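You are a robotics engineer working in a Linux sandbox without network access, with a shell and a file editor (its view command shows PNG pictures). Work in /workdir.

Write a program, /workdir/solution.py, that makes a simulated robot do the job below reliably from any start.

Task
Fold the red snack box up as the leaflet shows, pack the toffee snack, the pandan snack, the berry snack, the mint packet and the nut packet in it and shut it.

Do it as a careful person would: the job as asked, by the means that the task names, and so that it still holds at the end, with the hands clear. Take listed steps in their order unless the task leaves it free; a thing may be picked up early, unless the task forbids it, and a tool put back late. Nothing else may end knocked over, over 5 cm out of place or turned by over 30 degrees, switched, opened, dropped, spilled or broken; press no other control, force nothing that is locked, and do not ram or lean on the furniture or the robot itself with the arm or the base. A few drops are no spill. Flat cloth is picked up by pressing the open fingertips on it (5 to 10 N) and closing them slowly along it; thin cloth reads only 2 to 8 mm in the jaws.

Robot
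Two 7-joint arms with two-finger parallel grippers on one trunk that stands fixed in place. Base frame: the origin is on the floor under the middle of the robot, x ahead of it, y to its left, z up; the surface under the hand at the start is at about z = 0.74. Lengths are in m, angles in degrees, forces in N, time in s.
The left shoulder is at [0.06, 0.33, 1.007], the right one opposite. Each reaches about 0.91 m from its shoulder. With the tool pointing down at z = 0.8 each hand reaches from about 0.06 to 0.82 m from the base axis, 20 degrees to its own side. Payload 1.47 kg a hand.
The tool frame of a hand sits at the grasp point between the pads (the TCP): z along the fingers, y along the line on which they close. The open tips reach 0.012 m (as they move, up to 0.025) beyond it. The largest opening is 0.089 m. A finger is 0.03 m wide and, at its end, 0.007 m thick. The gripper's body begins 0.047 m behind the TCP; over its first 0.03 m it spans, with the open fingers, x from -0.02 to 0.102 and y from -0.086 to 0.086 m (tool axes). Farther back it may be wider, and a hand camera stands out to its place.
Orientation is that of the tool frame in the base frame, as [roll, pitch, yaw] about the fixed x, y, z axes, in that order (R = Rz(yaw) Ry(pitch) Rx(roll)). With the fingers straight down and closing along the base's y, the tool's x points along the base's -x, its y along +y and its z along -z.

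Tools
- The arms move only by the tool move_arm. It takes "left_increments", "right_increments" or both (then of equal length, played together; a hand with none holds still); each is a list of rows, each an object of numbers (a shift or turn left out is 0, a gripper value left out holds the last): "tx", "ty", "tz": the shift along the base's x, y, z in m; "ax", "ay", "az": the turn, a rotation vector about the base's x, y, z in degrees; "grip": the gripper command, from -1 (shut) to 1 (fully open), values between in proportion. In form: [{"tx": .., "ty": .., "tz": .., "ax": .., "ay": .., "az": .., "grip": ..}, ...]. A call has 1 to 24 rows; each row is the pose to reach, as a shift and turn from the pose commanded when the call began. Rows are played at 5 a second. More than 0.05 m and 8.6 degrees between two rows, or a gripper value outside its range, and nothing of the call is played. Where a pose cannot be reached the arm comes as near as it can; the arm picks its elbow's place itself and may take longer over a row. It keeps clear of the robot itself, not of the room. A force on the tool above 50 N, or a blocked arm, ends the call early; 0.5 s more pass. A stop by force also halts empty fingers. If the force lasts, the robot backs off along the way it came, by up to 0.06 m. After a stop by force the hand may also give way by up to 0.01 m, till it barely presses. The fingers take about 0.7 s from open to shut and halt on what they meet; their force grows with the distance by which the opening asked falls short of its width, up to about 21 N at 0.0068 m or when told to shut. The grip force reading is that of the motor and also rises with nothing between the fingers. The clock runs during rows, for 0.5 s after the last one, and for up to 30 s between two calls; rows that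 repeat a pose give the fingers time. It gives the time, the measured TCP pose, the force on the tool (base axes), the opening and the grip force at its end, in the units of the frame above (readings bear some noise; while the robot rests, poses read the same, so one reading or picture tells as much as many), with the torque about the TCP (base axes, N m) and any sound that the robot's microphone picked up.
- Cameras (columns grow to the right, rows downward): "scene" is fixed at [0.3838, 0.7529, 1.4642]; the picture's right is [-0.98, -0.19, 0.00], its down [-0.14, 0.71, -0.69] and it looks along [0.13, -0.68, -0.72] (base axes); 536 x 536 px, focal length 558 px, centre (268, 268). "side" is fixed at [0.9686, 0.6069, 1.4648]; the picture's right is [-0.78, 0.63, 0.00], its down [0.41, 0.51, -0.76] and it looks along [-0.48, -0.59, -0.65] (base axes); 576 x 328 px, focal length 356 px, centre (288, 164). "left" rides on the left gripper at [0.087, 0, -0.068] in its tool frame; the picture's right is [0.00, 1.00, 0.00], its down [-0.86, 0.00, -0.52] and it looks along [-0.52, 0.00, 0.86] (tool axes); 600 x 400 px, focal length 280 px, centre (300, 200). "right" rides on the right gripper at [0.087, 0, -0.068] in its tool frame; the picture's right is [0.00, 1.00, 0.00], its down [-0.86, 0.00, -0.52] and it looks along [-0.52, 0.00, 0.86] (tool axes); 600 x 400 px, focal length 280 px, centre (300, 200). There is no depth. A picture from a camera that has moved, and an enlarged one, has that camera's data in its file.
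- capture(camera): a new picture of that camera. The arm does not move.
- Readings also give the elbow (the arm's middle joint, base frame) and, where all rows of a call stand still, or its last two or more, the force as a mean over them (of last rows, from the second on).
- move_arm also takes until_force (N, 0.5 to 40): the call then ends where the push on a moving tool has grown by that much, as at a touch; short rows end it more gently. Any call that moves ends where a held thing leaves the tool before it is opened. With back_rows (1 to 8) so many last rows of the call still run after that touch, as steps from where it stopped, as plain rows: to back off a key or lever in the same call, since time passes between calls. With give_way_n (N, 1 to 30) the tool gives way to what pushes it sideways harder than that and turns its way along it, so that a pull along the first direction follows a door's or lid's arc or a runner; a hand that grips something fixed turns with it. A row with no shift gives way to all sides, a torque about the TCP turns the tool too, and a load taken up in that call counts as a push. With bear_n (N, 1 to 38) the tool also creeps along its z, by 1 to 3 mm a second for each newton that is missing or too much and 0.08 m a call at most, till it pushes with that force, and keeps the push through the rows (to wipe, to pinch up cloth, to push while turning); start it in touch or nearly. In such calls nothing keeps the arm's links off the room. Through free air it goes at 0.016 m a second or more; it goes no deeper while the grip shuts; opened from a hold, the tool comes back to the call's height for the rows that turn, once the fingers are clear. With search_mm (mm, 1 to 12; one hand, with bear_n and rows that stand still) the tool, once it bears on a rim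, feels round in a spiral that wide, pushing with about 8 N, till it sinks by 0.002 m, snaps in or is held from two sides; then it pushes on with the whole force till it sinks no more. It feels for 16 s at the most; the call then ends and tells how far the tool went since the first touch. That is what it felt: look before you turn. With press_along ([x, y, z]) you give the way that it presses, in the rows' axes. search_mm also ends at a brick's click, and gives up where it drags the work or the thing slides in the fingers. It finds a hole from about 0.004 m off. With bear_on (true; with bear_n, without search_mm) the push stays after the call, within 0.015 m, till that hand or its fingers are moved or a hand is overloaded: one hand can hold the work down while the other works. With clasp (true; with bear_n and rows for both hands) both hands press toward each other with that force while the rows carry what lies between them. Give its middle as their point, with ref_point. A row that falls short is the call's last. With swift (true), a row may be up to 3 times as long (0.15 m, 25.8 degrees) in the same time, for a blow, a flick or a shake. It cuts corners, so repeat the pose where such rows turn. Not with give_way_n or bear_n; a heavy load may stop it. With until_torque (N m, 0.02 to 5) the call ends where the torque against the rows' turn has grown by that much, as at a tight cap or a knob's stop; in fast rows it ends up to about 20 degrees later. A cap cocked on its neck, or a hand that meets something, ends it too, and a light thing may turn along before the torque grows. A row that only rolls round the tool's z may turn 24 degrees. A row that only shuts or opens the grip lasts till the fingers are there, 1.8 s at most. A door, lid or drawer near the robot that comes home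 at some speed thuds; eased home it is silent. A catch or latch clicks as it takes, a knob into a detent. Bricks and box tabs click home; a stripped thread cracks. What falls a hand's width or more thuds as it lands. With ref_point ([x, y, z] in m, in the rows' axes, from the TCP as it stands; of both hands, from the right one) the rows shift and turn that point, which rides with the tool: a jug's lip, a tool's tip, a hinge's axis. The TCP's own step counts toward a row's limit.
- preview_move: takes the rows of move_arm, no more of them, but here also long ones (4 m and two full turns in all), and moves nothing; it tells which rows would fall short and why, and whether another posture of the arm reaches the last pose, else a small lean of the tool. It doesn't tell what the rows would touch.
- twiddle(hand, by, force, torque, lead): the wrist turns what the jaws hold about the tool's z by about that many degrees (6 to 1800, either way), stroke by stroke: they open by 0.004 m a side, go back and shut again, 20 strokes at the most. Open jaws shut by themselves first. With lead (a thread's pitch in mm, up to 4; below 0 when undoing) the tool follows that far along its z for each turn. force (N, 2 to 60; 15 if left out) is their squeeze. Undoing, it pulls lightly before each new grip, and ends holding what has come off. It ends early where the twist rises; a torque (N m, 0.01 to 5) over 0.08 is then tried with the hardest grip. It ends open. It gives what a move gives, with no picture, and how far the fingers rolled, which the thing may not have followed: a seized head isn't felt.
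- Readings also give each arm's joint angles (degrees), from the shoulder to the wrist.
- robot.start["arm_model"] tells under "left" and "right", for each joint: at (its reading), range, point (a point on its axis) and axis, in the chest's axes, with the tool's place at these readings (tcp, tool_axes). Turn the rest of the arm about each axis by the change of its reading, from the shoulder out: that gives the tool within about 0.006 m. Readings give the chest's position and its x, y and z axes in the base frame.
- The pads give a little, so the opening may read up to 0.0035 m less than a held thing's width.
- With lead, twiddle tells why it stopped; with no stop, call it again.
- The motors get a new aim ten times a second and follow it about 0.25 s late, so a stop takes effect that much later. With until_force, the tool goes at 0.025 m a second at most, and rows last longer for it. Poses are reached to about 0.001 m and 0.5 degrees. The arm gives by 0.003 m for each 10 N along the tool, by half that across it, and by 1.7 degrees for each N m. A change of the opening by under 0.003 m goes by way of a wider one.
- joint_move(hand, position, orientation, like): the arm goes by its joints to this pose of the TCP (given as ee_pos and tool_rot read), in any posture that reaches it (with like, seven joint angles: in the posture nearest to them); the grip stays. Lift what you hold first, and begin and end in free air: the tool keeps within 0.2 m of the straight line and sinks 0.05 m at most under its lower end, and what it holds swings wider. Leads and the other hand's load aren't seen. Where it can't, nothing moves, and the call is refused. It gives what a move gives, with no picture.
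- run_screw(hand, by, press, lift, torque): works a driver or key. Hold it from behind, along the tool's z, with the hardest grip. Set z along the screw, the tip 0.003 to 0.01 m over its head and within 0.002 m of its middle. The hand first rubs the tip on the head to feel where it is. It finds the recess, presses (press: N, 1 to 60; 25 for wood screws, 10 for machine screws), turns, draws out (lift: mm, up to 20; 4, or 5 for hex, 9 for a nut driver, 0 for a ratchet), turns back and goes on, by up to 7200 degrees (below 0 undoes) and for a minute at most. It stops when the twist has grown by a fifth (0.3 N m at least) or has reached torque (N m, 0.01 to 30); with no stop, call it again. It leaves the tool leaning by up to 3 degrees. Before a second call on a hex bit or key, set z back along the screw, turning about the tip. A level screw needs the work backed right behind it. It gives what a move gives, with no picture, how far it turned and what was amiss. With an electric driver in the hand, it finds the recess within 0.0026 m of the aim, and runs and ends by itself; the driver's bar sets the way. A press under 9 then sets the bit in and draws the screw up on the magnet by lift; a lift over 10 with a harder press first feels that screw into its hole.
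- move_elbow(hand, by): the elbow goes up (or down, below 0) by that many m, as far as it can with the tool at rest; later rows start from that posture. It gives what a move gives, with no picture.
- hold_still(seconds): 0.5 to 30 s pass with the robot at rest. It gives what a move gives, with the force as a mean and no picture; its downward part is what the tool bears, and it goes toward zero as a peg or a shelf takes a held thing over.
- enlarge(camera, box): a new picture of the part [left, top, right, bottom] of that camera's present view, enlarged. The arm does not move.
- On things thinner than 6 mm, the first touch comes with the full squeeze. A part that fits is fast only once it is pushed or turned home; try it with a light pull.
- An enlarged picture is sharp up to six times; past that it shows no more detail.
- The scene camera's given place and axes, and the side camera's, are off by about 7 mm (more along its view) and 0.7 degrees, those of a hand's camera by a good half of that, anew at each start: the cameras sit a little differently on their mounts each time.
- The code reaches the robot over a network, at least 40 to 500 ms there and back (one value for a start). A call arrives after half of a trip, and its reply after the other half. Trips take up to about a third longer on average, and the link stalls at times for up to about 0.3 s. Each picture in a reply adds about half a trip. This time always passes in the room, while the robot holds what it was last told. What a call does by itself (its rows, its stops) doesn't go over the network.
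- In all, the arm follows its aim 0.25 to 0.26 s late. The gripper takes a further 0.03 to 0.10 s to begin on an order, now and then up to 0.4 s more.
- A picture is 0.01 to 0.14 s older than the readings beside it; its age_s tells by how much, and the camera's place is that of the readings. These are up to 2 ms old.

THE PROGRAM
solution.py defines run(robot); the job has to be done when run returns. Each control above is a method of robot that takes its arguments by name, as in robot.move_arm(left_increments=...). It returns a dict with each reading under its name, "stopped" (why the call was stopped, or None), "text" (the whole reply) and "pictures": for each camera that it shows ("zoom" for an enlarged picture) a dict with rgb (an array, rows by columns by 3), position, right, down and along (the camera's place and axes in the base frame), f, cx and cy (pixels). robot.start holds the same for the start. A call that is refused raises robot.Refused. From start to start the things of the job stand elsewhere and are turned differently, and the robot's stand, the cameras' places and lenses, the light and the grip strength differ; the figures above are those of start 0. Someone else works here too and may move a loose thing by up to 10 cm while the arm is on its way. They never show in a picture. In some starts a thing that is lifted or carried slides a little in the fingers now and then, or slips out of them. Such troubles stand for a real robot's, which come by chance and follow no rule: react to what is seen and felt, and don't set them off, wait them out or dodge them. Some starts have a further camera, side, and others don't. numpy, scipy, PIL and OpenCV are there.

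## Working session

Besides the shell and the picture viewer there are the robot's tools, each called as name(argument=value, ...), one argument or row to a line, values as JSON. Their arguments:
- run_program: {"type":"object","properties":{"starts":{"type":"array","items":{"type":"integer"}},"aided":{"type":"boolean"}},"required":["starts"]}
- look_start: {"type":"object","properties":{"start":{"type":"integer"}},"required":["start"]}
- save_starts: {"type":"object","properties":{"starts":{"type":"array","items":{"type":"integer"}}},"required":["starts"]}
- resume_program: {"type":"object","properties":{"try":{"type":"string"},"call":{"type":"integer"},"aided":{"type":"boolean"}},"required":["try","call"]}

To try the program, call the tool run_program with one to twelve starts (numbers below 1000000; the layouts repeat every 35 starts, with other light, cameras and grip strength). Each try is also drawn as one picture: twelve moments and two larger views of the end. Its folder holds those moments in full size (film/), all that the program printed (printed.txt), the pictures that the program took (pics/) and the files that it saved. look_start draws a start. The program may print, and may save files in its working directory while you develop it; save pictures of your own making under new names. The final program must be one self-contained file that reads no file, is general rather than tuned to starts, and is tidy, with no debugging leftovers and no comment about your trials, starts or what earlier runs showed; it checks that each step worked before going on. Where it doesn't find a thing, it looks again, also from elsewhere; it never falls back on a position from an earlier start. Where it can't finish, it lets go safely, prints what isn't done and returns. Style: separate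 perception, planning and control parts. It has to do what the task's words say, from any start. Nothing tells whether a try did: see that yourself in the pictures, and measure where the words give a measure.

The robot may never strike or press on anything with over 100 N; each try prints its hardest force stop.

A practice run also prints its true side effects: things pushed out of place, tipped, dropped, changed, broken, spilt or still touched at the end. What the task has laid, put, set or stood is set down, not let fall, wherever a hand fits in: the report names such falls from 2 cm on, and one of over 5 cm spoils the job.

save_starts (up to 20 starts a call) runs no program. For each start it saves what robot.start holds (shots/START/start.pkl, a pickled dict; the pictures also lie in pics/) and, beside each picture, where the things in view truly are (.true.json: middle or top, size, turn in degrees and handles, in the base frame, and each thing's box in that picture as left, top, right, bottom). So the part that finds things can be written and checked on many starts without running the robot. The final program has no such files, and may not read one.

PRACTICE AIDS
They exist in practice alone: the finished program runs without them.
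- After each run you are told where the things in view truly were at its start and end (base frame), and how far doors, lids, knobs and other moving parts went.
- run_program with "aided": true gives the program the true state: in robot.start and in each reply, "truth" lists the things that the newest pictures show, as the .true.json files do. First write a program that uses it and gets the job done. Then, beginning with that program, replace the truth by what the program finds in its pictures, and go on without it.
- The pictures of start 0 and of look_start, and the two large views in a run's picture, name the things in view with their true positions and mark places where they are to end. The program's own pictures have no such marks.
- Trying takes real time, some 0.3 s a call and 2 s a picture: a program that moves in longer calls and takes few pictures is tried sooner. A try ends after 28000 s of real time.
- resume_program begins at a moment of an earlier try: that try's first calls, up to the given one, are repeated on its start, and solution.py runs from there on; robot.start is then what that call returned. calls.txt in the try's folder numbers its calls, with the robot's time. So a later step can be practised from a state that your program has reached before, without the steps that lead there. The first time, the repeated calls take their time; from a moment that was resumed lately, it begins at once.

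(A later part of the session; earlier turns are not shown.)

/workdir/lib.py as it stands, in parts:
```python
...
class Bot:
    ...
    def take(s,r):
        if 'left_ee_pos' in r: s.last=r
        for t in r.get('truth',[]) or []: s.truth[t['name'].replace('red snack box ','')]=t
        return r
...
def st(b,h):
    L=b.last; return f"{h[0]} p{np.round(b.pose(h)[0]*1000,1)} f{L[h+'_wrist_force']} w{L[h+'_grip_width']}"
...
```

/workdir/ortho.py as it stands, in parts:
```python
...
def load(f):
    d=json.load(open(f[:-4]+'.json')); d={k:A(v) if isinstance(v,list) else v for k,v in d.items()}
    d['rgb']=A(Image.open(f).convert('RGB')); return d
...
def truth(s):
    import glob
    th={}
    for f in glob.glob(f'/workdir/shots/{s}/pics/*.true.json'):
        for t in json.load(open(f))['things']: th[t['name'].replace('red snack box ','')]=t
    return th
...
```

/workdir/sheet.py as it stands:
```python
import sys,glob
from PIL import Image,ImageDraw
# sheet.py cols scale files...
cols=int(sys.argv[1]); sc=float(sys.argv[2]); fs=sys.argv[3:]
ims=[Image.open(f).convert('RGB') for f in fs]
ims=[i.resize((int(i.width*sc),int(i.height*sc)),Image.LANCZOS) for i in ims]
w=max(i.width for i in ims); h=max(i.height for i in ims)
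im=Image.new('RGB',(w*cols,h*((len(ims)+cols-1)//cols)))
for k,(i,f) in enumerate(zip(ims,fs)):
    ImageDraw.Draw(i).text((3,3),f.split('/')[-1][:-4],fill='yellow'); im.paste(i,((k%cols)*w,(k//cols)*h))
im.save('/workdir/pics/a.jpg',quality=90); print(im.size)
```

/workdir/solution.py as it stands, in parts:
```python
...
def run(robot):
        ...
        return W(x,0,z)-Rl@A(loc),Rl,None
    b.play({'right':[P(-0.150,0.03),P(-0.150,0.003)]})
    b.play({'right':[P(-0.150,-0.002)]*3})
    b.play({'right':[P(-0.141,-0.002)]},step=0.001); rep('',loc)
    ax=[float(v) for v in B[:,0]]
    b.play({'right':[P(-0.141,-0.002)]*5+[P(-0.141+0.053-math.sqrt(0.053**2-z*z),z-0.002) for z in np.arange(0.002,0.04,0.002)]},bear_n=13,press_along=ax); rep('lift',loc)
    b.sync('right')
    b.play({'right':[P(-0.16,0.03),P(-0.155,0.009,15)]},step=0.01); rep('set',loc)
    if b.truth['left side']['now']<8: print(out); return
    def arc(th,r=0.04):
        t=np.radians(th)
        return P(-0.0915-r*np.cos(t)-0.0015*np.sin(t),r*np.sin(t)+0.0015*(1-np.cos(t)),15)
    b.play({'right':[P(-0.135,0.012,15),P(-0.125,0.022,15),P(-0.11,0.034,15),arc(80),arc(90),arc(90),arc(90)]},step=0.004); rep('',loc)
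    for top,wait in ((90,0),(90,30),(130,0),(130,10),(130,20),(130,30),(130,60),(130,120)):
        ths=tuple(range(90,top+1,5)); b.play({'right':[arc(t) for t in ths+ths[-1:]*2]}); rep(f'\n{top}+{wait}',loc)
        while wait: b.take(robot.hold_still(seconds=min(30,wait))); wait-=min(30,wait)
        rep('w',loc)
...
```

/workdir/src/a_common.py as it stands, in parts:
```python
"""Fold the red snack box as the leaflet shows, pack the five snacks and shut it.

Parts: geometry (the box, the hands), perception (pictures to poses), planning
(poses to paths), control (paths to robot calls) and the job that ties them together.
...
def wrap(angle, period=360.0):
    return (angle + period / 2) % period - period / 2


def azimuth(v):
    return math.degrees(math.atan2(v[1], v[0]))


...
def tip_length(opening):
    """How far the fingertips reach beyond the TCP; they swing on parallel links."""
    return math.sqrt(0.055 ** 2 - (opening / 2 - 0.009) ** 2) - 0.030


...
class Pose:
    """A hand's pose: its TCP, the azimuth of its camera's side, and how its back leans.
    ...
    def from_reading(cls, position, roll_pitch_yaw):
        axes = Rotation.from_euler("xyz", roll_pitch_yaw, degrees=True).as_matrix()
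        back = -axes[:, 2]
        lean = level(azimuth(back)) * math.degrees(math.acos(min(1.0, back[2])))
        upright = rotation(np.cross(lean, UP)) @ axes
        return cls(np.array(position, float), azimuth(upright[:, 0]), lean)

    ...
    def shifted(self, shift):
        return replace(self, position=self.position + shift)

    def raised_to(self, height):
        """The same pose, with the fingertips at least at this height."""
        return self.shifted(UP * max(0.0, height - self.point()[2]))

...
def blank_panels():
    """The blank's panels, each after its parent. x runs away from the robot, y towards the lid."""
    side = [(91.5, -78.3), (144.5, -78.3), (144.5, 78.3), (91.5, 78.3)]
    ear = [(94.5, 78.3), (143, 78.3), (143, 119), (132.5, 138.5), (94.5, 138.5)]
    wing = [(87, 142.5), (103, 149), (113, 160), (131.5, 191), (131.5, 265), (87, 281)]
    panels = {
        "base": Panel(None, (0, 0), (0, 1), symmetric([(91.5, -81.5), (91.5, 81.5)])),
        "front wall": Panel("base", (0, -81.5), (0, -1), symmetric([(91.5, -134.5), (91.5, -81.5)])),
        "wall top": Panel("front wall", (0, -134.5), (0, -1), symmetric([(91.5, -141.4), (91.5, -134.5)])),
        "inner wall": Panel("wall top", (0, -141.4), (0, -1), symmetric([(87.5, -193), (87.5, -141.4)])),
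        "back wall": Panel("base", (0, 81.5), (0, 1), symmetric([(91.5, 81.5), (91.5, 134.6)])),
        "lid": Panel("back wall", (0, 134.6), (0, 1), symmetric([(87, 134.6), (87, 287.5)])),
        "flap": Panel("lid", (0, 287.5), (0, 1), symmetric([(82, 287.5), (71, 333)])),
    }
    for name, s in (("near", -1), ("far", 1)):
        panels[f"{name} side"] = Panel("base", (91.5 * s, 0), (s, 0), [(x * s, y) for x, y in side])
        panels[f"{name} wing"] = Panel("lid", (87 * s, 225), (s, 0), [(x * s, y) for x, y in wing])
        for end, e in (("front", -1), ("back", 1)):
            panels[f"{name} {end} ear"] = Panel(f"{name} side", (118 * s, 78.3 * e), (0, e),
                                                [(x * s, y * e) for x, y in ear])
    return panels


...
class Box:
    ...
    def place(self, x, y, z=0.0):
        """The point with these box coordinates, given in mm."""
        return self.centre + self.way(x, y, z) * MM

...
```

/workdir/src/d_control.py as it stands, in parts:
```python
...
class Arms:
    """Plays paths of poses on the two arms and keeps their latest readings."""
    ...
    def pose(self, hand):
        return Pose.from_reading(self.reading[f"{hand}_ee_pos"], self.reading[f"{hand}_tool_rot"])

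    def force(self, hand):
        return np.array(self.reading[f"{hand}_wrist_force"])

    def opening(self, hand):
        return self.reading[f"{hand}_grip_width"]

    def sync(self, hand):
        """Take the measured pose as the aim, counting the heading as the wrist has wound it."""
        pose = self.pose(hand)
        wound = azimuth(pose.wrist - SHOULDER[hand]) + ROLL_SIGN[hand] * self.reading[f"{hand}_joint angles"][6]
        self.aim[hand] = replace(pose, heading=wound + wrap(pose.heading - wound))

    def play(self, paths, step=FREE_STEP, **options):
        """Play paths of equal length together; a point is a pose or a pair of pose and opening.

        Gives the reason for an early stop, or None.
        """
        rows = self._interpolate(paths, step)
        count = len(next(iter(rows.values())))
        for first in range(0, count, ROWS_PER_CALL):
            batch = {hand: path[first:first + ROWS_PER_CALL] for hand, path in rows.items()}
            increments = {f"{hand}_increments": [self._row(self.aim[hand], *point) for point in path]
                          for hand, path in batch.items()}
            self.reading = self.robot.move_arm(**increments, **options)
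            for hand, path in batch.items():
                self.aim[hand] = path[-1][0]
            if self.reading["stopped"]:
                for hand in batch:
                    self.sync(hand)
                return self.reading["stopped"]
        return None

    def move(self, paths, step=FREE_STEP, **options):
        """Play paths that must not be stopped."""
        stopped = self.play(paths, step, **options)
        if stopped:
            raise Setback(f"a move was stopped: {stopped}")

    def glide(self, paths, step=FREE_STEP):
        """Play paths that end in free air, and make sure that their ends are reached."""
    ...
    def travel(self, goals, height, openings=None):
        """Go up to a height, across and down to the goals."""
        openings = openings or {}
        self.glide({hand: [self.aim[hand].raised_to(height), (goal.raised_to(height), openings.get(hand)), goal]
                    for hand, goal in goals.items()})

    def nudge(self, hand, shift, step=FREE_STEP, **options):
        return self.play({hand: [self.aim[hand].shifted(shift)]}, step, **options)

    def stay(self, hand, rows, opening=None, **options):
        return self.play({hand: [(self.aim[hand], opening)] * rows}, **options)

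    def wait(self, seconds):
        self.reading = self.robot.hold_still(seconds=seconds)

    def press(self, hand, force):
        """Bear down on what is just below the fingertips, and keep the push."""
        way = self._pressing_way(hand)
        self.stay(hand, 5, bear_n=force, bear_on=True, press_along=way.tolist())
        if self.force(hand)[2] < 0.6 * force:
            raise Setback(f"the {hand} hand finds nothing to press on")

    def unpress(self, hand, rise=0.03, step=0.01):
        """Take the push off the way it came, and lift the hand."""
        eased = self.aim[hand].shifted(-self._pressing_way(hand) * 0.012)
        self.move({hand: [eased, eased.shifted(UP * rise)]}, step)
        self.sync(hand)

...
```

```bash
cd /workdir; cat > src/c_planning.py <<'E'
# ----------------------------------------------------------------------------
# Planning
# ----------------------------------------------------------------------------

CLEAR_HEIGHT = 0.095


def reach(hand, pose):
    return np.linalg.norm(pose.wrist - SHOULDER[hand])


def holding_pose(box, x, y, way, lean, opening):
    """Open fingertips on the card at box coordinates, the camera and the lean towards a box direction."""
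    corner = vec(FINGER_HALF_WIDTH if lean else 0, 0, tip_length(opening))
    return Pose.at(box.place(x, y, 3), box.heading(*way), box.way(*way) * lean, corner)


@dataclass(frozen=True)
class Crease:
    """A level crease, seen in the upright plane in which the shut fingers' narrow side works its panel."""
    origin: np.ndarray
    out: np.ndarray
    length: float

    @classmethod
    def of(cls, box, name, along=0.0, end=None):
        """The crease of a panel, so many mm along it; the panels up to a named end are lifted with it."""
        panel = PANELS[name]
        point = np.add(panel.crease, np.abs(panel.out[::-1]) * along)
        last = PANELS[end or name]
        length = np.dot(np.subtract(last.crease, panel.crease), panel.out) * MM + last.length
        return cls(box.place(*point), box.way(*panel.out), length)

    def finger(self, out, up, lean=0.0):
        return Pose.at(self.origin + self.out * out + UP * up, azimuth(self.out), self.out * lean, TIP_CORNER)

    def coordinates(self, pose):
        offset = pose.point(TIP_CORNER) - self.origin
        return offset @ self.out, offset[2]

    @staticmethod
    def underside(angle, radius):
        return radius * cos(angle) + CARD / 2 * sin(angle), radius * sin(angle) + CARD / 2 * (1 - cos(angle))

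    def on_face(self, angle, radius, lean=0.0):
        """The fingertip's corner on the outer face of the panel, folded by an angle."""
        return self.finger(*self.underside(angle, radius), lean)

    def under_edge(self, angle, depth, lean):
        """The leaning finger against the panel's edge, its tip so far below it."""
        out, up = self.underside(angle, self.length)
        return self.finger(out - depth * sin(lean), up - depth * cos(lean), lean)


def steps(first, last, step):
    """Evenly spaced values after the first, up to the last."""
    return np.linspace(first, last, max(1, math.ceil(abs(last - first) / step)) + 1)[1:]


def scooping_path(crease, radius, lean):
    """From below the edge of a panel that overhangs the table, till the fingertip bears on its face."""
    upright = 90 - lean
    depth = lambda angle: np.interp(angle, [0, upright], [0.022, crease.length - radius])
    return [crease.under_edge(angle, depth(angle), lean) for angle in [0, *steps(0, upright, 6)]]


def prising_path(crease, start, end_angle):
    """Up the arc of a panel's edge, slowly at first, from where the finger has met that edge."""
    path, travelled = [start] * 5, 0.0
    while travelled < crease.length * math.radians(end_angle):
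        travelled += min(0.002 + 0.08 * travelled, 0.008)
        angle = math.degrees(travelled / crease.length)
        path.append(start.shifted(crease.length * (UP * sin(angle) - crease.out * (1 - cos(angle)))))
    return path


def ear_path(box, s, e, angles):
    """Poses of an upright finger on a circle about an ear's crease; 0 is in line with the side."""
    return [Pose.at(box.place(s * (93 - 45 * sin(a)), e * (78.3 + 45 * cos(a)), 10), box.heading(0, e))
            for a in angles]


def straddling_pose(box, y, z, lean, opening):
    """The inner fingertip's pad at box coordinates, the outer finger beyond the front wall."""
    pad = vec(0, -box.lid_side * opening / 2, tip_length(opening))
    return Pose.at(box.place(0, y, z), box.heading(1, 0), box.way(0, -1) * lean, pad), opening
E
cat > src/e_job.py <<'E'
# ----------------------------------------------------------------------------
# The job
# ----------------------------------------------------------------------------

class Job:
    def __init__(self, robot, eyes):
        self.arms = Arms(robot)
        self.eyes = eyes
        self.box = None

    def height(self, above):
        return self.table + above

    def look(self, *hands):
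        self.box = self.eyes.find_box(self.box, hands)

    # -- snacks --

    def grasp_pose(self, hand, snack):
        outward = azimuth(snack.centre - SHOULDER[hand])
        heading = outward + wrap(snack.yaw - outward, 180)
        return Pose.at(snack.centre + UP * 0.003, heading, part=vec(0, 0, tip_length(snack.size[1])))

    def move_snack(self, hand, snack, goal, height=0.04):
        arms = self.arms
        grasp = self.grasp_pose(hand, snack)
        arms.travel({hand: grasp.shifted(UP * 0.02)}, self.height(max(height, CLEAR_HEIGHT)), {hand: 0.056})
        arms.glide({hand: [grasp]})
        arms.stay(hand, 1, opening=0.028)
        put = self.grasp_pose(hand, goal)
        arms.travel({hand: put.shifted(UP * 0.002)}, self.height(height))
        arms.stay(hand, 1, opening=0.048)
        arms.glide({hand: [arms.aim[hand].raised_to(self.height(max(height, CLEAR_HEIGHT)))]})

    def clear(self):
        self.look()
        for snack, x, y in ((SNACKS[0], 0.66, -0.36),(SNACKS[1], 0.5, -0.43)):
            found = self.eyes.find_snack(snack)
            self.move_snack("right", found, replace(found, centre=vec(x, y, self.table), yaw=90))

    # -- the blank --

    def slide_blank(self):
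        arms = self.arms
        self.look()
        box = self.box
        goal = replace(box, centre=vec(self.edge + np.clip(0.545 - self.edge, 0.06, 0.095), -0.08 * box.lid_side, self.table), yaw=0.0)
        grips = lambda b: {b.lid_hand: holding_pose(b, 0, 190, (0, 1), 0, 0.06),
                           b.front_hand: holding_pose(b, 0, -130, (0, -1), 0, 0.06)}
        arms.travel({hand: pose.shifted(UP * 0.003) for hand, pose in grips(box).items()}, self.height(CLEAR_HEIGHT),
                    dict.fromkeys(HANDS, 0.06))
        shares = np.linspace(0, 1, 6)
        between = [replace(box, centre=box.centre + (goal.centre - box.centre) * s, yaw=box.yaw * (1 - s)) for s in shares]
        arms.move({hand: [grips(box)[hand].shifted(UP * -0.004)] for hand in HANDS}, 0.003)
        arms.move({hand: [grips(b)[hand].shifted(UP * -0.004) for b in between] for hand in HANDS}, 0.01)
        arms.glide({hand: [arms.aim[hand].raised_to(self.height(CLEAR_HEIGHT))] for hand in HANDS})
        self.look()

    def hold(self, holder, x, y, way, lean, opening, force, worker, ready):
        """Press the card down with one hand, with the other waiting at a pose."""
        pose = holding_pose(self.box, x, y, way, lean, opening)
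        self.arms.travel({holder: pose.shifted(UP * 0.002), worker: ready}, self.height(CLEAR_HEIGHT),
                         {holder: opening, worker: 0.0})
        self.arms.press(holder, force)
        self.look(worker)

    def scoop(self, hand, crease, radius, lean=20):
        """Raise a panel that overhangs the table's edge."""
        path = scooping_path(crease, radius, lean)
        self.arms.glide({hand: [path[0].shifted(crease.out * 0.016 + UP * 0.04), path[0].shifted(crease.out * 0.016)]})
        self.arms.move({hand: path}, 0.008)

    def prise(self, hand, crease, radius, force, end_angle=50):
        """Raise a panel that lies on the table by the friction of a finger pushed against its edge."""
        arms = self.arms
        arms.glide({hand: [crease.finger(crease.length + 0.007, 0.02, -1), crease.finger(crease.length + 0.007, 0.003, -1)]})
        arms.sync(hand)
        arms.move({hand: [crease.finger(crease.length + 0.007, -0.002, -1)] * 2})
        start = crease.finger(crease.length - 0.0035, -0.002, -1)
        arms.move({hand: [start]}, 0.001)
        arms.move({hand: prising_path(crease, start, end_angle)}, bear_n=force, press_along=(-crease.out).tolist())
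        arms.sync(hand)
        arms.move({hand: [crease.on_face(80, radius)]}, 0.008)
        arms.sync(hand)

    def overfold(self, hand, crease, radius, first, last, lean):
        """Bend a panel past the upright, since the card springs back, and let it return."""
        arms = self.arms
        arms.move({hand: [crease.on_face(a, radius, lean) for a in steps(first, last, 6)]})
        arms.wait(4)
        arms.move({hand: [crease.on_face(a, radius, lean) for a in steps(last, 95, 12)]
                   + [crease.finger(0.03, radius, lean)]}, 0.015)
        arms.glide({hand: [arms.aim[hand].raised_to(self.height(CLEAR_HEIGHT))]})

    def near_side(self):
        hand, holder = self.box.lid_hand, self.box.front_hand
        crease = Crease.of(self.box, "near side")
        self.hold(holder, 40, 0, (1, 0), 10, 0.075, 20, hand, crease.finger(0.07, CLEAR_HEIGHT, 20))
        crease = Crease.of(self.box, "near side")
        self.scoop(hand, crease, 0.04)
        self.overfold(hand, crease, 0.04, 70, 135, 20)
        self.arms.unpress(holder)

    def far_side(self):
        hand, holder = self.box.front_hand, self.box.lid_hand
        self.look()
        crease = Crease.of(self.box, "far side")
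        self.hold(holder, -35, 0, (-1, 0), 15, 0.075, 30, hand, crease.finger(0.06, CLEAR_HEIGHT))
        crease = Crease.of(self.box, "far side")
        self.prise(hand, crease, 0.04, 13)
        self.overfold(hand, crease, 0.04, 80, 133, 0)
        self.arms.unpress(holder)

    def ears(self, e):
        arms = self.arms
        self.look()
        hand, holder = (self.box.lid_hand, self.box.front_hand)[::e]
        self.hold(holder, 0, -150 * e, (0, -e), 0, 0.075, 15, hand,
                  ear_path(self.box, -1, e, [-50])[0].raised_to(self.height(CLEAR_HEIGHT)))
        for s in (-1, 1):
            path = ear_path(self.box, s, e, [-55, *steps(-55, 127, 10)])
            arms.travel({hand: path[0]}, self.height(0.08))
            arms.move({hand: path})
            arms.wait(3)
            arms.move({hand: ear_path(self.box, s, e, steps(127, 45, 15))})
            arms.glide({hand: [arms.aim[hand].raised_to(self.height(0.08))]})
        arms.unpress(holder)

    def front_ears(self):
        self.ears(-1)

    def back_ears(self):
        self.ears(1)

    def front_up(self):
        arms = self.arms
        self.look()
        hand, holder = self.box.front_hand, self.box.lid_hand
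        crease = Crease.of(self.box, "front wall", end="inner wall")
        self.hold(holder, 0, 35, (0, 1), 20, 0.05, 25, hand, crease.finger(0.12, CLEAR_HEIGHT))
        crease = Crease.of(self.box, "front wall", end="inner wall")
        self.prise(hand, crease, 0.095, 8)
        arms.move({hand: [crease.on_face(88, 0.095)]}, 0.008)

    def front_over(self):
        arms, box = self.arms, self.box
        hand, holder = box.front_hand, box.lid_hand
        arms.move({hand: [straddling_pose(box, -95, 95, 0, 0.0), straddling_pose(box, -92, 95, 20, 0.05)]})
        arms.move({hand: [straddling_pose(box, -86 + 42 * sin(a), 56 + 40 * cos(a), 20, 0.05) for a in steps(0, 90, 8)]})

    def front_down(self):
        arms, box = self.arms, self.box
        hand, holder = box.front_hand, box.lid_hand
        for a, lean, opening in ((20, 15, 0.046), (40, 10, 0.039), (60, 5, 0.03), (75, 0, 0.021)):
            arms.move({hand: [straddling_pose(box, -74 + 32 * cos(a), 55 - 34 * sin(a), lean, opening)]}, 0.004)
        arms.move({hand: [straddling_pose(box, -68, 18, 0, 0.02)]})
        arms.stay(hand, 1, opening=0.0)
        arms.wait(1)
        arms.stay(hand, 1, opening=0.03)
        arms.glide({hand: [arms.aim[hand].raised_to(self.height(CLEAR_HEIGHT))]})
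        arms.unpress(holder)
        self.look()

    PHASES = "clear slide_blank near_side far_side front_ears back_ears front_up front_over front_down".split()
E
cat > build.py <<'E'
import glob,sys
code='\n\n'.join(open(f).read() for f in sorted(glob.glob('/workdir/src/*.py')))
open('/workdir/prog.py','w').write(code)
if sys.argv[1:]==['final']: open('/workdir/solution.py','w').write(code)
else:
    a=dict(x.split('=') for x in sys.argv[1:])
    open('/workdir/solution.py','w').write(f"import sys; sys.path.insert(0,'/workdir')\nimport dev\ndef run(robot): dev.run(robot,**{a!r})\n")
    if 'at' in a:
        import pickle,prog
        r,ph=a['at'].split(':'); d=glob.glob(f'/workdir/runs/{int(r):03d}_*')[0]
        print('resume',d.split('/')[-1],'call',pickle.load(open(f'{d}/state_{ph}.pkl','rb'))['calls'])
E
cat > dev.py <<'E'
import sys,pickle,glob,json,traceback,numpy as np,importlib
import prog; importlib.reload(prog)
from prog import *
EDGE={0.32:(0,1,5,6,14,17,21,25,28),0.37:(3,9,10,18,30,32,34),0.418:(2,7,13,15,20,22,23,24,26,27,29,31,33),0.465:(4,8,11,16,19),0.51:(12,)}
AB={'left side':'ls','right side':'rs','left front ear':'lfe','right front ear':'rfe','left back ear':'lbe','right back ear':'rbe','front wall':'F','wall top':'T','inner wall':'I','back wall':'B','lid':'L','left lid wing':'lw','right lid wing':'rw','lid flap':'fl'}
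class Spy:
    def __init__(s,robot):
        s.r=robot; s.start=robot.start; s.Refused=robot.Refused; s.calls=0; s.truth={}; s.job=None; s.shown={}; s.f=open('trace.txt','w'); s.tf=open('truth.jsonl','w'); s.take(robot.start); s.last=robot.start
    def take(s,r):
        for t in r.get('truth') or []: s.truth[t['name'].replace('red snack box ','')]=t
    def log(s,*a): print(*a,file=s.f,flush=True)
    def __getattr__(s,name):
        def call(**kw):
            r=getattr(s.r,name)(**kw); s.calls+=1; s.take(r)
            who='.'.join([f.name for f in traceback.extract_stack() if f.filename.endswith('prog.py') and f.name not in('play','move','run','<lambda>')][-3:])
            line=f'{s.calls} {who}'
            if 'left_ee_pos' in r:
                s.last=r; line+=f" t{r['t']:.0f}"
                for h in HANDS:
                    f=np.array(r[h+'_wrist_force'])
                    if h+'_increments' in kw or np.linalg.norm(f)>2:
                        p=Pose.from_reading(r[h+'_ee_pos'],r[h+'_tool_rot']); w=r[h+'_grip_width']; q=p.point(vec(0,0,tip_length(w)))
                        b=s.job.box
                        if b is not None: q=b.coordinates(q); f=np.array([f@b.way(*a) for a in np.eye(3)])
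                        else: q=q*1000
                        line+=f" {h[0].upper()}({q[0]:.0f},{q[1]:.0f},{q[2]:.1f})"+(f"w{w*1000:.0f}" if w>0.001 else '')+(f"f({f[0]:.1f},{f[1]:.1f},{f[2]:.1f})" if np.linalg.norm(f)>1.5 else '')
                if r['stopped']: line+=' STOP '+r['stopped'][:80]
                for k in r:
                    if 'sound' in k or 'heard' in k: line+=f' {k}={r[k]}'
                for k in('click','thud','crack'):
                    if k in r['text']: line+=' *'+k
            else:
                line+=f' {name} {kw.get("camera")}'; print(json.dumps([s.calls,r.get('truth')]),file=s.tf,flush=True)
            for t in r.get('truth') or []:
                n=t['name'].replace('red snack box ','')
                if 'now' in t and abs(t['now']-s.shown.get(n,0))>1.5: s.shown[n]=t['now']; line+=f" {AB[n]}={t['now']:.0f}"
                if n=='red snack box':
                    v=np.array(t['centre']+[t['yaw']/300,t['tilt']/300])
                    if np.abs(v-s.shown.get(n,0)).max()>0.0015: s.shown[n]=v; line+=f" box{t['centre']}{t['yaw']:.0f}/{t['tilt']}"
            s.log(line); return r
        return call
class TruthEyes:
    def __init__(s,spy): s.spy=spy
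    def find_box(s,box,hands):
        for h in hands: s.spy.capture(camera=h)
        s.spy.capture(camera='scene')
        T=s.spy.truth; t=T['red snack box']; side=1 if abs(t['yaw'])<90 else -1
        yaw=wrap(t['yaw'],180); c=vec(*t['centre'][:2],0.74)
        return Box(c,yaw,side)
    def find_snack(s,snack):
        t=s.spy.truth[snack.name]
        return replace(snack,centre=vec(*t['centre'][:2],t['foot_top_z'][0]),yaw=t['yaw']+(90 if 'packet' in snack.name else 0))
def run(robot,at=None,to=None,first=None,layout='3'):
    spy=Spy(robot); job=Job(spy,TruthEyes(spy)); spy.job=job; ph=list(Job.PHASES)
    job.table=0.74; job.edge=[e for e in EDGE if int(layout) in EDGE[e]][0]
    if at:
        r,p=at.split(':'); st=pickle.load(open(glob.glob(f'/workdir/runs/{int(r):03d}_*')[0]+f'/state_{p}.pkl','rb'))
        job.__dict__.update(st['job']); job.arms.aim=st['aim']; job.arms.reading=st['reading']; spy.calls=st['calls']; spy.truth={**st['truth'],**spy.truth}; spy.shown=st['shown']
        ph=ph[ph.index(first):] if first else ph[ph.index(p)+1:]
    for p in ph:
        try: getattr(job,p)()
        except Setback as e: print('SETBACK in',p,e); spy.log('SETBACK',e); break
        rd={k:v for k,v in job.arms.reading.items() if k!='pictures'}
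        pickle.dump(dict(job={k:v for k,v in job.__dict__.items() if k not in('arms','eyes')},aim=job.arms.aim,reading=rd,calls=spy.calls,truth=spy.truth,shown=spy.shown),open(f'state_{p}.pkl','wb'))
        if p==to: break
    spy.capture(camera='scene')
E
which git; python build.py to=far_side; python -c "import dev"
```

```text
which: no git in (/usr/local/sbin:/usr/local/bin:/usr/sbin:/usr/bin:/sbin:/bin)
```

run_program(
  starts=[3],
  aided=true,
)

```text
start 3: the program ran to its end; ended at 85 s after 46 calls; force stops 0; side effects: snack box is still touched; picture: runs/019_start3/film.png
truly, at the start (base frame, m): red snack box middle [0.57, -0.011, 0.741], turned 8.0 degrees; toffee snack middle [0.435, -0.213, 0.749], turned -6.0 degrees; red snack box inside top [0.57, -0.009, 0.743], turned 8.0 degrees; pandan snack middle [0.514, -0.358, 0.749], turned -91.0 degrees; berry snack middle [0.667, -0.256, 0.749], turned 157.0 degrees; mint packet middle [0.499, 0.465, 0.749], turned 154.0 degrees; nut packet middle [0.58, 0.44, 0.75], turned 95.0 degrees; red snack box left front ear middle [0.469, -0.134, 0.741], turned to -0.0 degrees (shut 90.0, open 0.0); red snack box left lid wing middle [0.432, 0.186, 0.741], turned to 0.0 degrees (shut 90.0, open 0.0); red snack box left back ear middle [0.437, 0.079, 0.741], turned to 0.0 degrees (shut 90.0, open 0.0); red snack box left side middle [0.453, -0.028, 0.741], turned to 0.0 degrees (shut 90.0, open 0.0); red snack box wall top middle [0.59, -0.147, 0.741], turned to -0.0 degrees (shut 90.0, open 0.0); red snack box inner wall middle [0.595, -0.176, 0.741], turned to -0.0 degrees (shut 90.0, open 0.0); red snack box front wall middle [0.586, -0.118, 0.741], turned to -0.0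 degrees (shut 90.0, open 0.0); red snack box lid middle [0.539, 0.198, 0.741], turned to 0.0 degrees (shut 90.0, open 0.0); red snack box back wall middle [0.554, 0.097, 0.741], turned to -0.0 degrees (shut 90.0, open 0.0)
truly, at the end (base frame, m): red snack box middle [0.519, -0.064, 0.741], turned 5.0 degrees; toffee snack middle [0.658, -0.36, 0.749], turned -89.0 degrees; red snack box inside top [0.519, -0.062, 0.743], turned 5.0 degrees; pandan snack middle [0.501, -0.43, 0.749], turned -90.0 degrees; berry snack middle [0.664, -0.265, 0.749], turned 172.0 degrees; mint packet middle [0.499, 0.465, 0.749], turned 154.0 degrees; nut packet middle [0.58, 0.44, 0.75], turned 95.0 degrees; red snack box right side middle [0.637, -0.054, 0.741], turned to 0.0 degrees (shut 90.0, open 0.0); red snack box left side middle [0.401, -0.074, 0.742], turned to 0.1 degrees (shut 90.0, open 0.0); red snack box front wall middle [0.528, -0.172, 0.742], turned to 0.1 degrees (shut 90.0, open 0.0); red snack box back wall middle [0.51, 0.044, 0.741], turned to 0.0 degrees (shut 90.0, open 0.0); red snack box wall top middle [0.531, -0.202, 0.742], turned to -0.0 degrees (shut 90.0, open 0.0); red snack box right front ear middle [0.646, -0.161, 0.742], turned to 0.0 degrees (shut 90.0, open 0.0); red snack box right back ear middle [0.627, 0.053, 0.742], turned to 0.1 degrees (shut 90.0, open 0.0); red snack box left front ear middle [0.41, -0.181, 0.742], turned to 0.0 degrees (shut 90.0, open 0.0); red snack box left back ear middle [0.392, 0.033, 0.742], turned to 0.0 degrees (shut 90.0, open 0.0)
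truly, parts that move: red snack box left front ear turns from 90 (shut) to 0 (open) degrees: -0 at the start, -0 to 0.1 on the way, 0 at the end; red snack box left lid wing turns from 90 (shut) to 0 (open) degrees: 0 at the start, 0 to 0.2 on the way, 0.2 at the end; red snack box left back ear turns from 90 (shut) to 0 (open) degrees: 0 at the start, 0 to 0 on the way, 0 at the end; red snack box left side turns from 90 (shut) to 0 (open) degrees: 0 at the start, 0 to 0.1 on the way, 0.1 at the end; red snack box wall top turns from 90 (shut) to 0 (open) degrees: -0 at the start, -0 to -0 on the way, -0 at the end; red snack box inner wall turns from 90 (shut) to 0 (open) degrees: -0 at the start, -0 to 0.1 on the way, 0 at the end; red snack box front wall turns from 90 (shut) to 0 (open) degrees: -0 at the start, -0 to 0.1 on the way, 0.1 at the end; red snack box lid turns from 90 (shut) to 0 (open) degrees: 0 at the start, 0 to 0 on the way, 0 at the end
SETBACK in near_side the left hand does not reach its place
```

```bash
cd /workdir; cat runs/019_start3/trace.txt
```

```text
1 clear.look capture scene box[0.57, -0.011, 0.741]8/0
2 move_snack.travel.glide t6 R(-162,-180,103.9)w56
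3 move_snack.travel.glide t7 R(-161,-183,27.2)w56
4 move_snack.travel.glide t8 R(-162,-181,23.9)w56
5 clear.move_snack.glide t10 R(-162,-180,3.7)w56
6 clear.move_snack.stay t11 R(-162,-180,1.1)w38
7 move_snack.travel.glide t14 R(39,-357,3.6)w38
8 move_snack.travel.glide t15 R(40,-358,4.6)w38
9 clear.move_snack.stay t17 R(40,-358,6.8)w48
10 clear.move_snack.glide t18 R(41,-357,95.3)w48
11 move_snack.travel.glide t20 R(-106,-337,25.9)w56
12 move_snack.travel.glide t21 R(-102,-336,26.0)w56
13 clear.move_snack.glide t22 R(-103,-335,5.2)w56
14 clear.move_snack.stay t24 R(-103,-335,2.1)w37
15 move_snack.travel.glide t26 R(-127,-406,2.3)w37
16 move_snack.travel.glide t27 R(-127,-404,5.7)w37
17 clear.move_snack.stay t28 R(-127,-404,6.8)w48
18 clear.move_snack.glide t29 R(-127,-406,97.3)w48
19 slide_blank.look capture scene
20 slide_blank.travel.glide t35 L(-37,186,159.7)w60 R(-43,-221,100.7)w60
21 slide_blank.travel.glide t39 L(1,188,6.5)w60 R(0,-126,7.7)w60
22 slide_blank.travel.glide t40 L(-1,191,6.2)w60 R(0,-131,5.1)w60
23 slide_blank t42 L(-0,191,2.9)w61f(-1.1,0.3,6.6) R(2,-131,3.1)w57f(-1.9,0.4,7.0)
24 slide_blank t46 L(-86,136,3.1)w60f(1.6,2.1,7.6) R(-128,-183,2.7)w60f(3.7,1.1,8.7) box[0.519, -0.064, 0.742]5/0
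25 slide_blank.glide t48 L(-87,140,98.9)w60 R(-135,-185,99.6)w60
26 slide_blank.glide t48 L(-88,133,97.7)w60 R(-130,-182,99.9)w60
27 slide_blank.glide t49 R(-131,-183,97.6)w60
28 slide_blank.glide t50 L(-88,134,99.3)w60
29 slide_blank.look capture scene
30 hold.travel.glide t56 L(-126,62,94.1) R(-6,-52,99.6)w74
31 hold.travel.glide t60 L(-175,-2,89.5)f(1.2,-1.1,0.2) R(29,0,5.7)w75f(1.2,0.9,1.7)
32 hold.travel.glide t61 L(-176,0,89.8) R(24,-0,6.5)w75f(-0.2,-1.4,-0.9)
33 hold.press.stay t63 R(24,-1,4.2)w78f(-3.7,-1.2,20.1)
34 near_side.hold.look capture left
35 near_side.hold.look capture scene
36 near_side.scoop.glide t65 L(-169,3,-25.1) R(24,-1,4.2)w78f(-4.4,-1.3,20.7)
37 near_side.scoop.glide t66 L(-166,-1,-26.4) R(24,-1,4.2)w78f(-2.8,-0.2,19.2)
38 near_side.scoop t70 L(-120,-3,32.4) R(24,-1,4.1)w78f(-4.5,-1.3,22.6)
39 near_side.overfold t73 L(-78,-2,24.6) R(24,-1,4.1)w78f(-5.3,-1.5,22.7)
40 near_side.overfold.wait t78 R(24,-1,4.1)w78f(-4.1,-1.6,21.5)
41 near_side.overfold t80 L(-136,-3,33.3) R(24,-1,4.1)w78f(-3.4,-1.1,23.5)
42 near_side.overfold.glide t81 L(-137,-3,74.2) R(25,-1,4.1)w78f(-4.9,-1.8,21.6)
43 near_side.overfold.glide t82 L(-137,-3,73.9) R(25,-1,4.1)w78f(-4.7,-0.8,21.4)
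44 near_side.overfold.glide t83 L(-137,-3,73.9) R(25,-1,4.1)w78f(-3.9,-1.0,22.4)
45 near_side.overfold.glide t84 L(-137,-3,73.9) R(25,-1,4.1)w78f(-4.5,-1.8,21.5)
SETBACK the left hand does not reach its place
46  capture scene
```

```bash
cd /workdir; ls runs/019_start3/pics runs/019_start3/film; python sheet.py 3 0.9 runs/019_start3/pics/0{19,29,46}_scene.png
```

```text
runs/019_start3/film:
00_0s.png
01_6s.png
02_14s.png
03_25s.png
04_35s.png
05_42s.png
06_51s.png
07_56s.png
08_64s.png
09_78s.png
10_83s.png
11_85s.png

runs/019_start3/pics:
000_left.json
000_left.png
000_right.json
000_right.png
000_scene.json
000_scene.png
000_side.json
000_side.png
001_scene.json
001_scene.png
023_scene.json
023_scene.png
036_scene.json
036_scene.png
043_left.json
043_left.png
044_scene.json
044_scene.png
058_scene.json
058_scene.pngTraceback (most recent call last):
  File "/workdir/sheet.py", line 5, in <module>
    ims=[Image.open(f).convert('RGB') for f in fs]
         ~~~~~~~~~~^^^
    fp = builtins.open(filename, "rb")
FileNotFoundError: [Errno 2] No such file or directory: 'runs/019_start3/pics/019_scene.png'
```

View /workdir/pics/a.jpg

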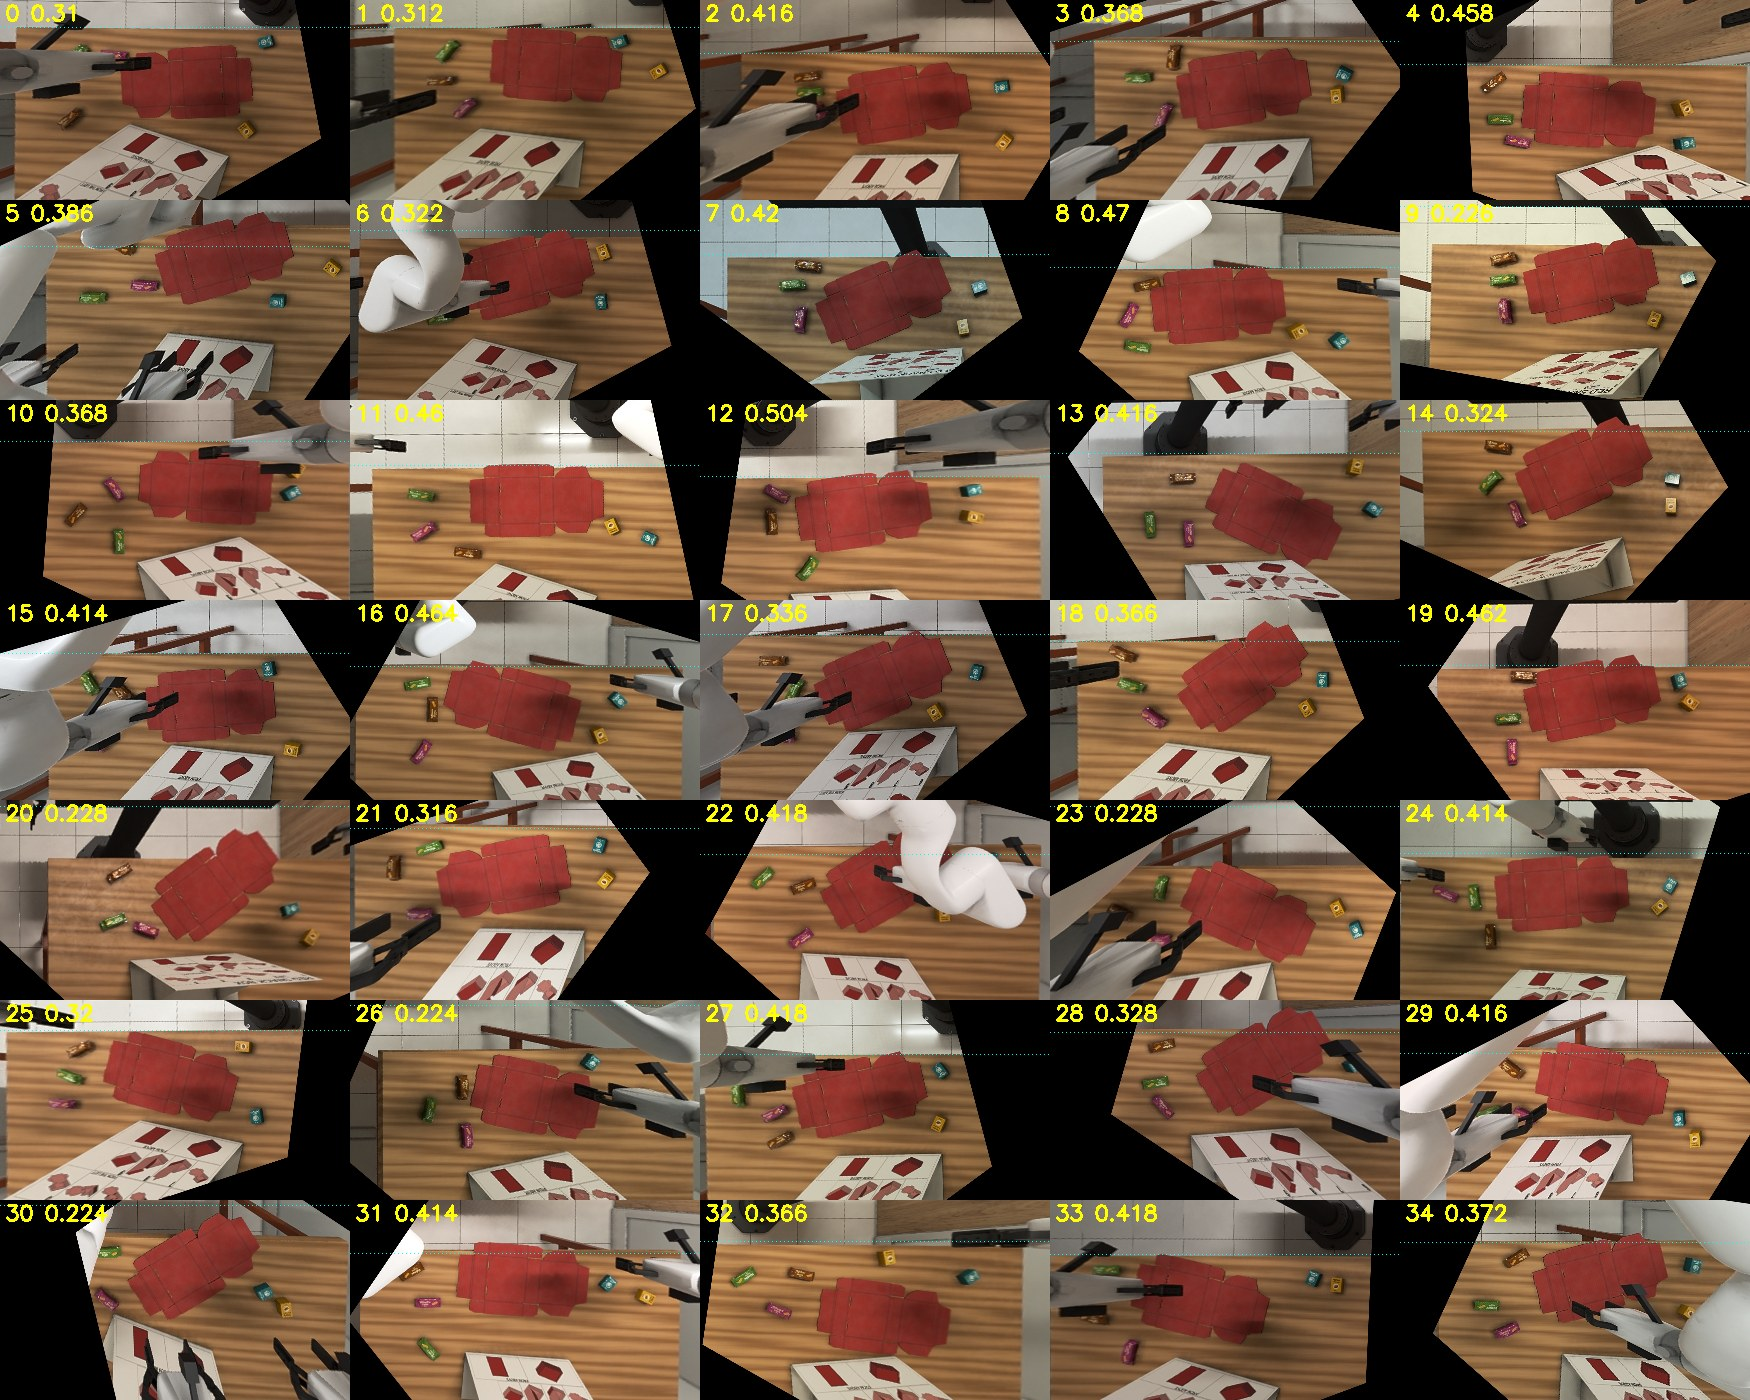

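```bash
cd /workdir; sed -i '1a import os\nif os.path.exists("/workdir/pics/a.jpg"): os.remove("/workdir/pics/a.jpg")' sheet.py; python sheet.py 3 0.9 runs/019_start3/pics/0{23,36,58}_scene.png; tail -5 runs/019_start3/calls.txt
```

```text
(1446, 482)
42 81.1 s move_arm
43 82.0 s move_arm
44 83.0 s move_arm
45 84.1 s move_arm
46 84.4 s capture
```

View /workdir/pics/a.jpg

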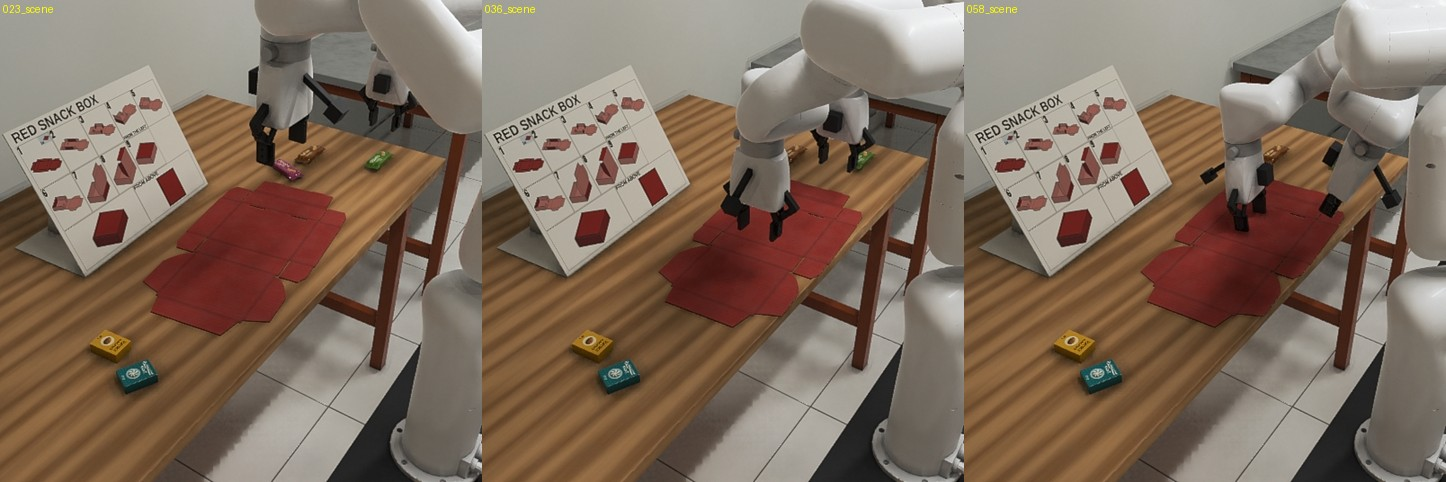

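```bash
cd /workdir; python - <<'E'
import re
s=open('dev.py').read()
s=s.replace("""            s.log(line); return r""","""            for l in r['text'].split('\\n'):
                if not re.match(r'(t|left_[a-z_ ]*|right_[a-z_ ]*|chest[a-z ]*):',l) and l.strip() and 'left_ee_pos' in r: line+=' | '+l[:200]
            s.log(line); return r""").replace("import sys,","import re,sys,")
s=s.replace("def run(robot,at=None,to=None,first=None,layout='3'):","def run(robot,at=None,to=None,first=None,layout='3',exp=None):")
s=s.replace("    for p in ph:\n","    if exp:\n        import exps; getattr(exps,exp)(job,spy); ph=[]\n    for p in ph:\n")
open('dev.py','w').write(s)
E
cat > exps.py <<'E'
from prog import *
def drag(job,spy):
    a=job.arms; h='right'; C=lambda: np.array(spy.truth['red snack box']['centre'])
    for name,w,lean,depth in (('open',0.06,(0,0,0),0.003),('open',0.06,(0,0,0),0.009),('shut',0.0,(0,0,0),0.005),('leanx',0.06,(-15,0,0),0.005),('leany',0.089,(0,-20,0),0.005)):
        job.look(); c=job.box.place(0,0,3)
        part=vec(-0.015 if lean[0] else 0,w/2+0.0065 if lean[1] else 0,tip_length(w))
        p=Pose.at(c,0,lean,part)
        a.travel({h:p.shifted(UP*0.003)},0.76,{h:w}); a.move({h:[p.shifted(-UP*depth)]},0.004)
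        out=[]
        for d in (vec(-.03,0,0),vec(0,.03,0),vec(.03,-.03,0)):
            c0=C(); p0=a.pose(h).position; a.nudge(h,d,0.006)
            out.append(f'{np.round((C()-c0)[:2]*1000)}/{np.round((a.pose(h).position-p0)[:2]*1000)} f{a.force(h)}')
        print(name,depth,*out); a.nudge(h,UP*0.02); a.sync(h)
E
python build.py at=19:clear exp=drag
```

```text
resume 019_start3 call 18
```

resume_program(
  try="019_start3",
  call=18,
  aided=true,
)

```text
start 3: the program ran to its end; ended at 88 s after 40 calls; force stops 0; side effects: none; picture: runs/020_start3/film.png
truly, at the start (base frame, m): red snack box middle [0.57, -0.011, 0.741], turned 8.0 degrees; toffee snack middle [0.435, -0.213, 0.749], turned -6.0 degrees; red snack box inside top [0.57, -0.009, 0.743], turned 8.0 degrees; pandan snack middle [0.514, -0.358, 0.749], turned -91.0 degrees; berry snack middle [0.667, -0.256, 0.749], turned 157.0 degrees; mint packet middle [0.499, 0.465, 0.749], turned 154.0 degrees; nut packet middle [0.58, 0.44, 0.75], turned 95.0 degrees; red snack box left front ear middle [0.469, -0.134, 0.741], turned to -0.0 degrees (shut 90.0, open 0.0); red snack box left lid wing middle [0.432, 0.186, 0.741], turned to 0.0 degrees (shut 90.0, open 0.0); red snack box left back ear middle [0.437, 0.079, 0.741], turned to 0.0 degrees (shut 90.0, open 0.0); red snack box left side middle [0.453, -0.028, 0.741], turned to 0.0 degrees (shut 90.0, open 0.0); red snack box wall top middle [0.59, -0.147, 0.741], turned to -0.0 degrees (shut 90.0, open 0.0); red snack box inner wall middle [0.595, -0.176, 0.741], turned to -0.0 degrees (shut 90.0, open 0.0); red snack box front wall middle [0.586, -0.118, 0.741], turned to -0.0 degrees (shut 90.0,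 open 0.0); red snack box lid middle [0.539, 0.198, 0.741], turned to 0.0 degrees (shut 90.0, open 0.0); red snack box back wall middle [0.554, 0.097, 0.741], turned to -0.0 degrees (shut 90.0, open 0.0)
truly, at the end (base frame, m): red snack box middle [0.561, 0.015, 0.741], turned 7.0 degrees; toffee snack middle [0.658, -0.36, 0.749], turned -89.0 degrees; red snack box inside top [0.561, 0.017, 0.743], turned 7.0 degrees; pandan snack middle [0.501, -0.43, 0.749], turned -90.0 degrees; berry snack middle [0.667, -0.256, 0.749], turned 157.0 degrees; mint packet middle [0.499, 0.465, 0.749], turned 154.0 degrees; nut packet middle [0.58, 0.44, 0.75], turned 95.0 degrees; red snack box back wall middle [0.548, 0.122, 0.741], turned to -0.0 degrees (shut 90.0, open 0.0); red snack box right side middle [0.678, 0.029, 0.742], turned to 0.2 degrees (shut 90.0, open 0.0); red snack box left side middle [0.444, 0.001, 0.742], turned to 0.2 degrees (shut 90.0, open 0.0); red snack box front wall middle [0.574, -0.093, 0.742], turned to 0.0 degrees (shut 90.0, open 0.0); red snack box right back ear middle [0.665, 0.136, 0.742], turned to 0.2 degrees (shut 90.0, open 0.0); red snack box left back ear middle [0.431, 0.108, 0.742], turned to 0.1 degrees (shut 90.0, open 0.0); red snack box wall top middle [0.577, -0.122, 0.742], turned to 0.0 degrees (shut 90.0, open 0.0); red snack box right front ear middle [0.691, -0.078, 0.742], turned to 0.2 degrees (shut 90.0, open 0.0); red snack box lid middle [0.536, 0.225, 0.741], turned to 0.0 degrees (shut 90.0, open 0.0)
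truly, parts that move: red snack box left front ear turns from 90 (shut) to 0 (open) degrees: -0 at the start, -0 to 0.2 on the way, 0.2 at the end; red snack box left lid wing turns from 90 (shut) to 0 (open) degrees: 0 at the start, 0 to 0.1 on the way, 0.1 at the end; red snack box left back ear turns from 90 (shut) to 0 (open) degrees: 0 at the start, 0 to 0.1 on the way, 0.1 at the end; red snack box left side turns from 90 (shut) to 0 (open) degrees: 0 at the start, 0 to 0.2 on the way, 0.2 at the end; red snack box wall top turns from 90 (shut) to 0 (open) degrees: -0 at the start, -0 to -0 on the way, 0 at the end; red snack box inner wall turns from 90 (shut) to 0 (open) degrees: -0 at the start, -0 to -0 on the way, -0 at the end; red snack box front wall turns from 90 (shut) to 0 (open) degrees: -0 at the start, -0 to 0.2 on the way, 0 at the end; red snack box lid turns from 90 (shut) to 0 (open) degrees: 0 at the start, 0 to 0 on the way, 0 at the end
open 0.003 [-16.   0.]/[-28.  -1.] f[2.8 0.3 2.5] [-1. 10.]/[-2. 29.] f[-0.5 -1.9  7. ] [ 19. -10.]/[ 30. -28.] f[-2.9  1.9  6.2]
open 0.009 [-10.   0.]/[-7. -1.] f[-1.1 -0.2  2.4] [0. 4.]/[-1. 32.] f[-0.4 -0.5 -0.1] [ 5. -3.]/[ 31. -32.] f[-0.6  2.   2.2]
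shut 0.005 [-15.   1.]/[-27.   1.] f[ 2.  -0.6  7.7] [-1. 17.]/[-2. 28.] f[-0.7 -4.6 10. ] [ 18. -13.]/[ 26. -24.] f[-4.2  2.8 10. ]
leanx 0.005 [-18.   0.]/[-27.  -1.] f[ 2.3 -1.   4.9] [ 0. 10.]/[-2. 32.] f[-0.8 -0.5  9.5] [ 7. -4.]/[ 5. -6.] f[-1.5 -0.3  2.7]
leany 0.005 [-16.   4.]/[-32.   1.] f[ 0.3 -0.5  2.9] [ 2. 16.]/[ 1. 29.] f[-0.5 -2.   2.5] [15. -6.]/[ 29. -30.] f[-0.5  0.2  1.6]
```

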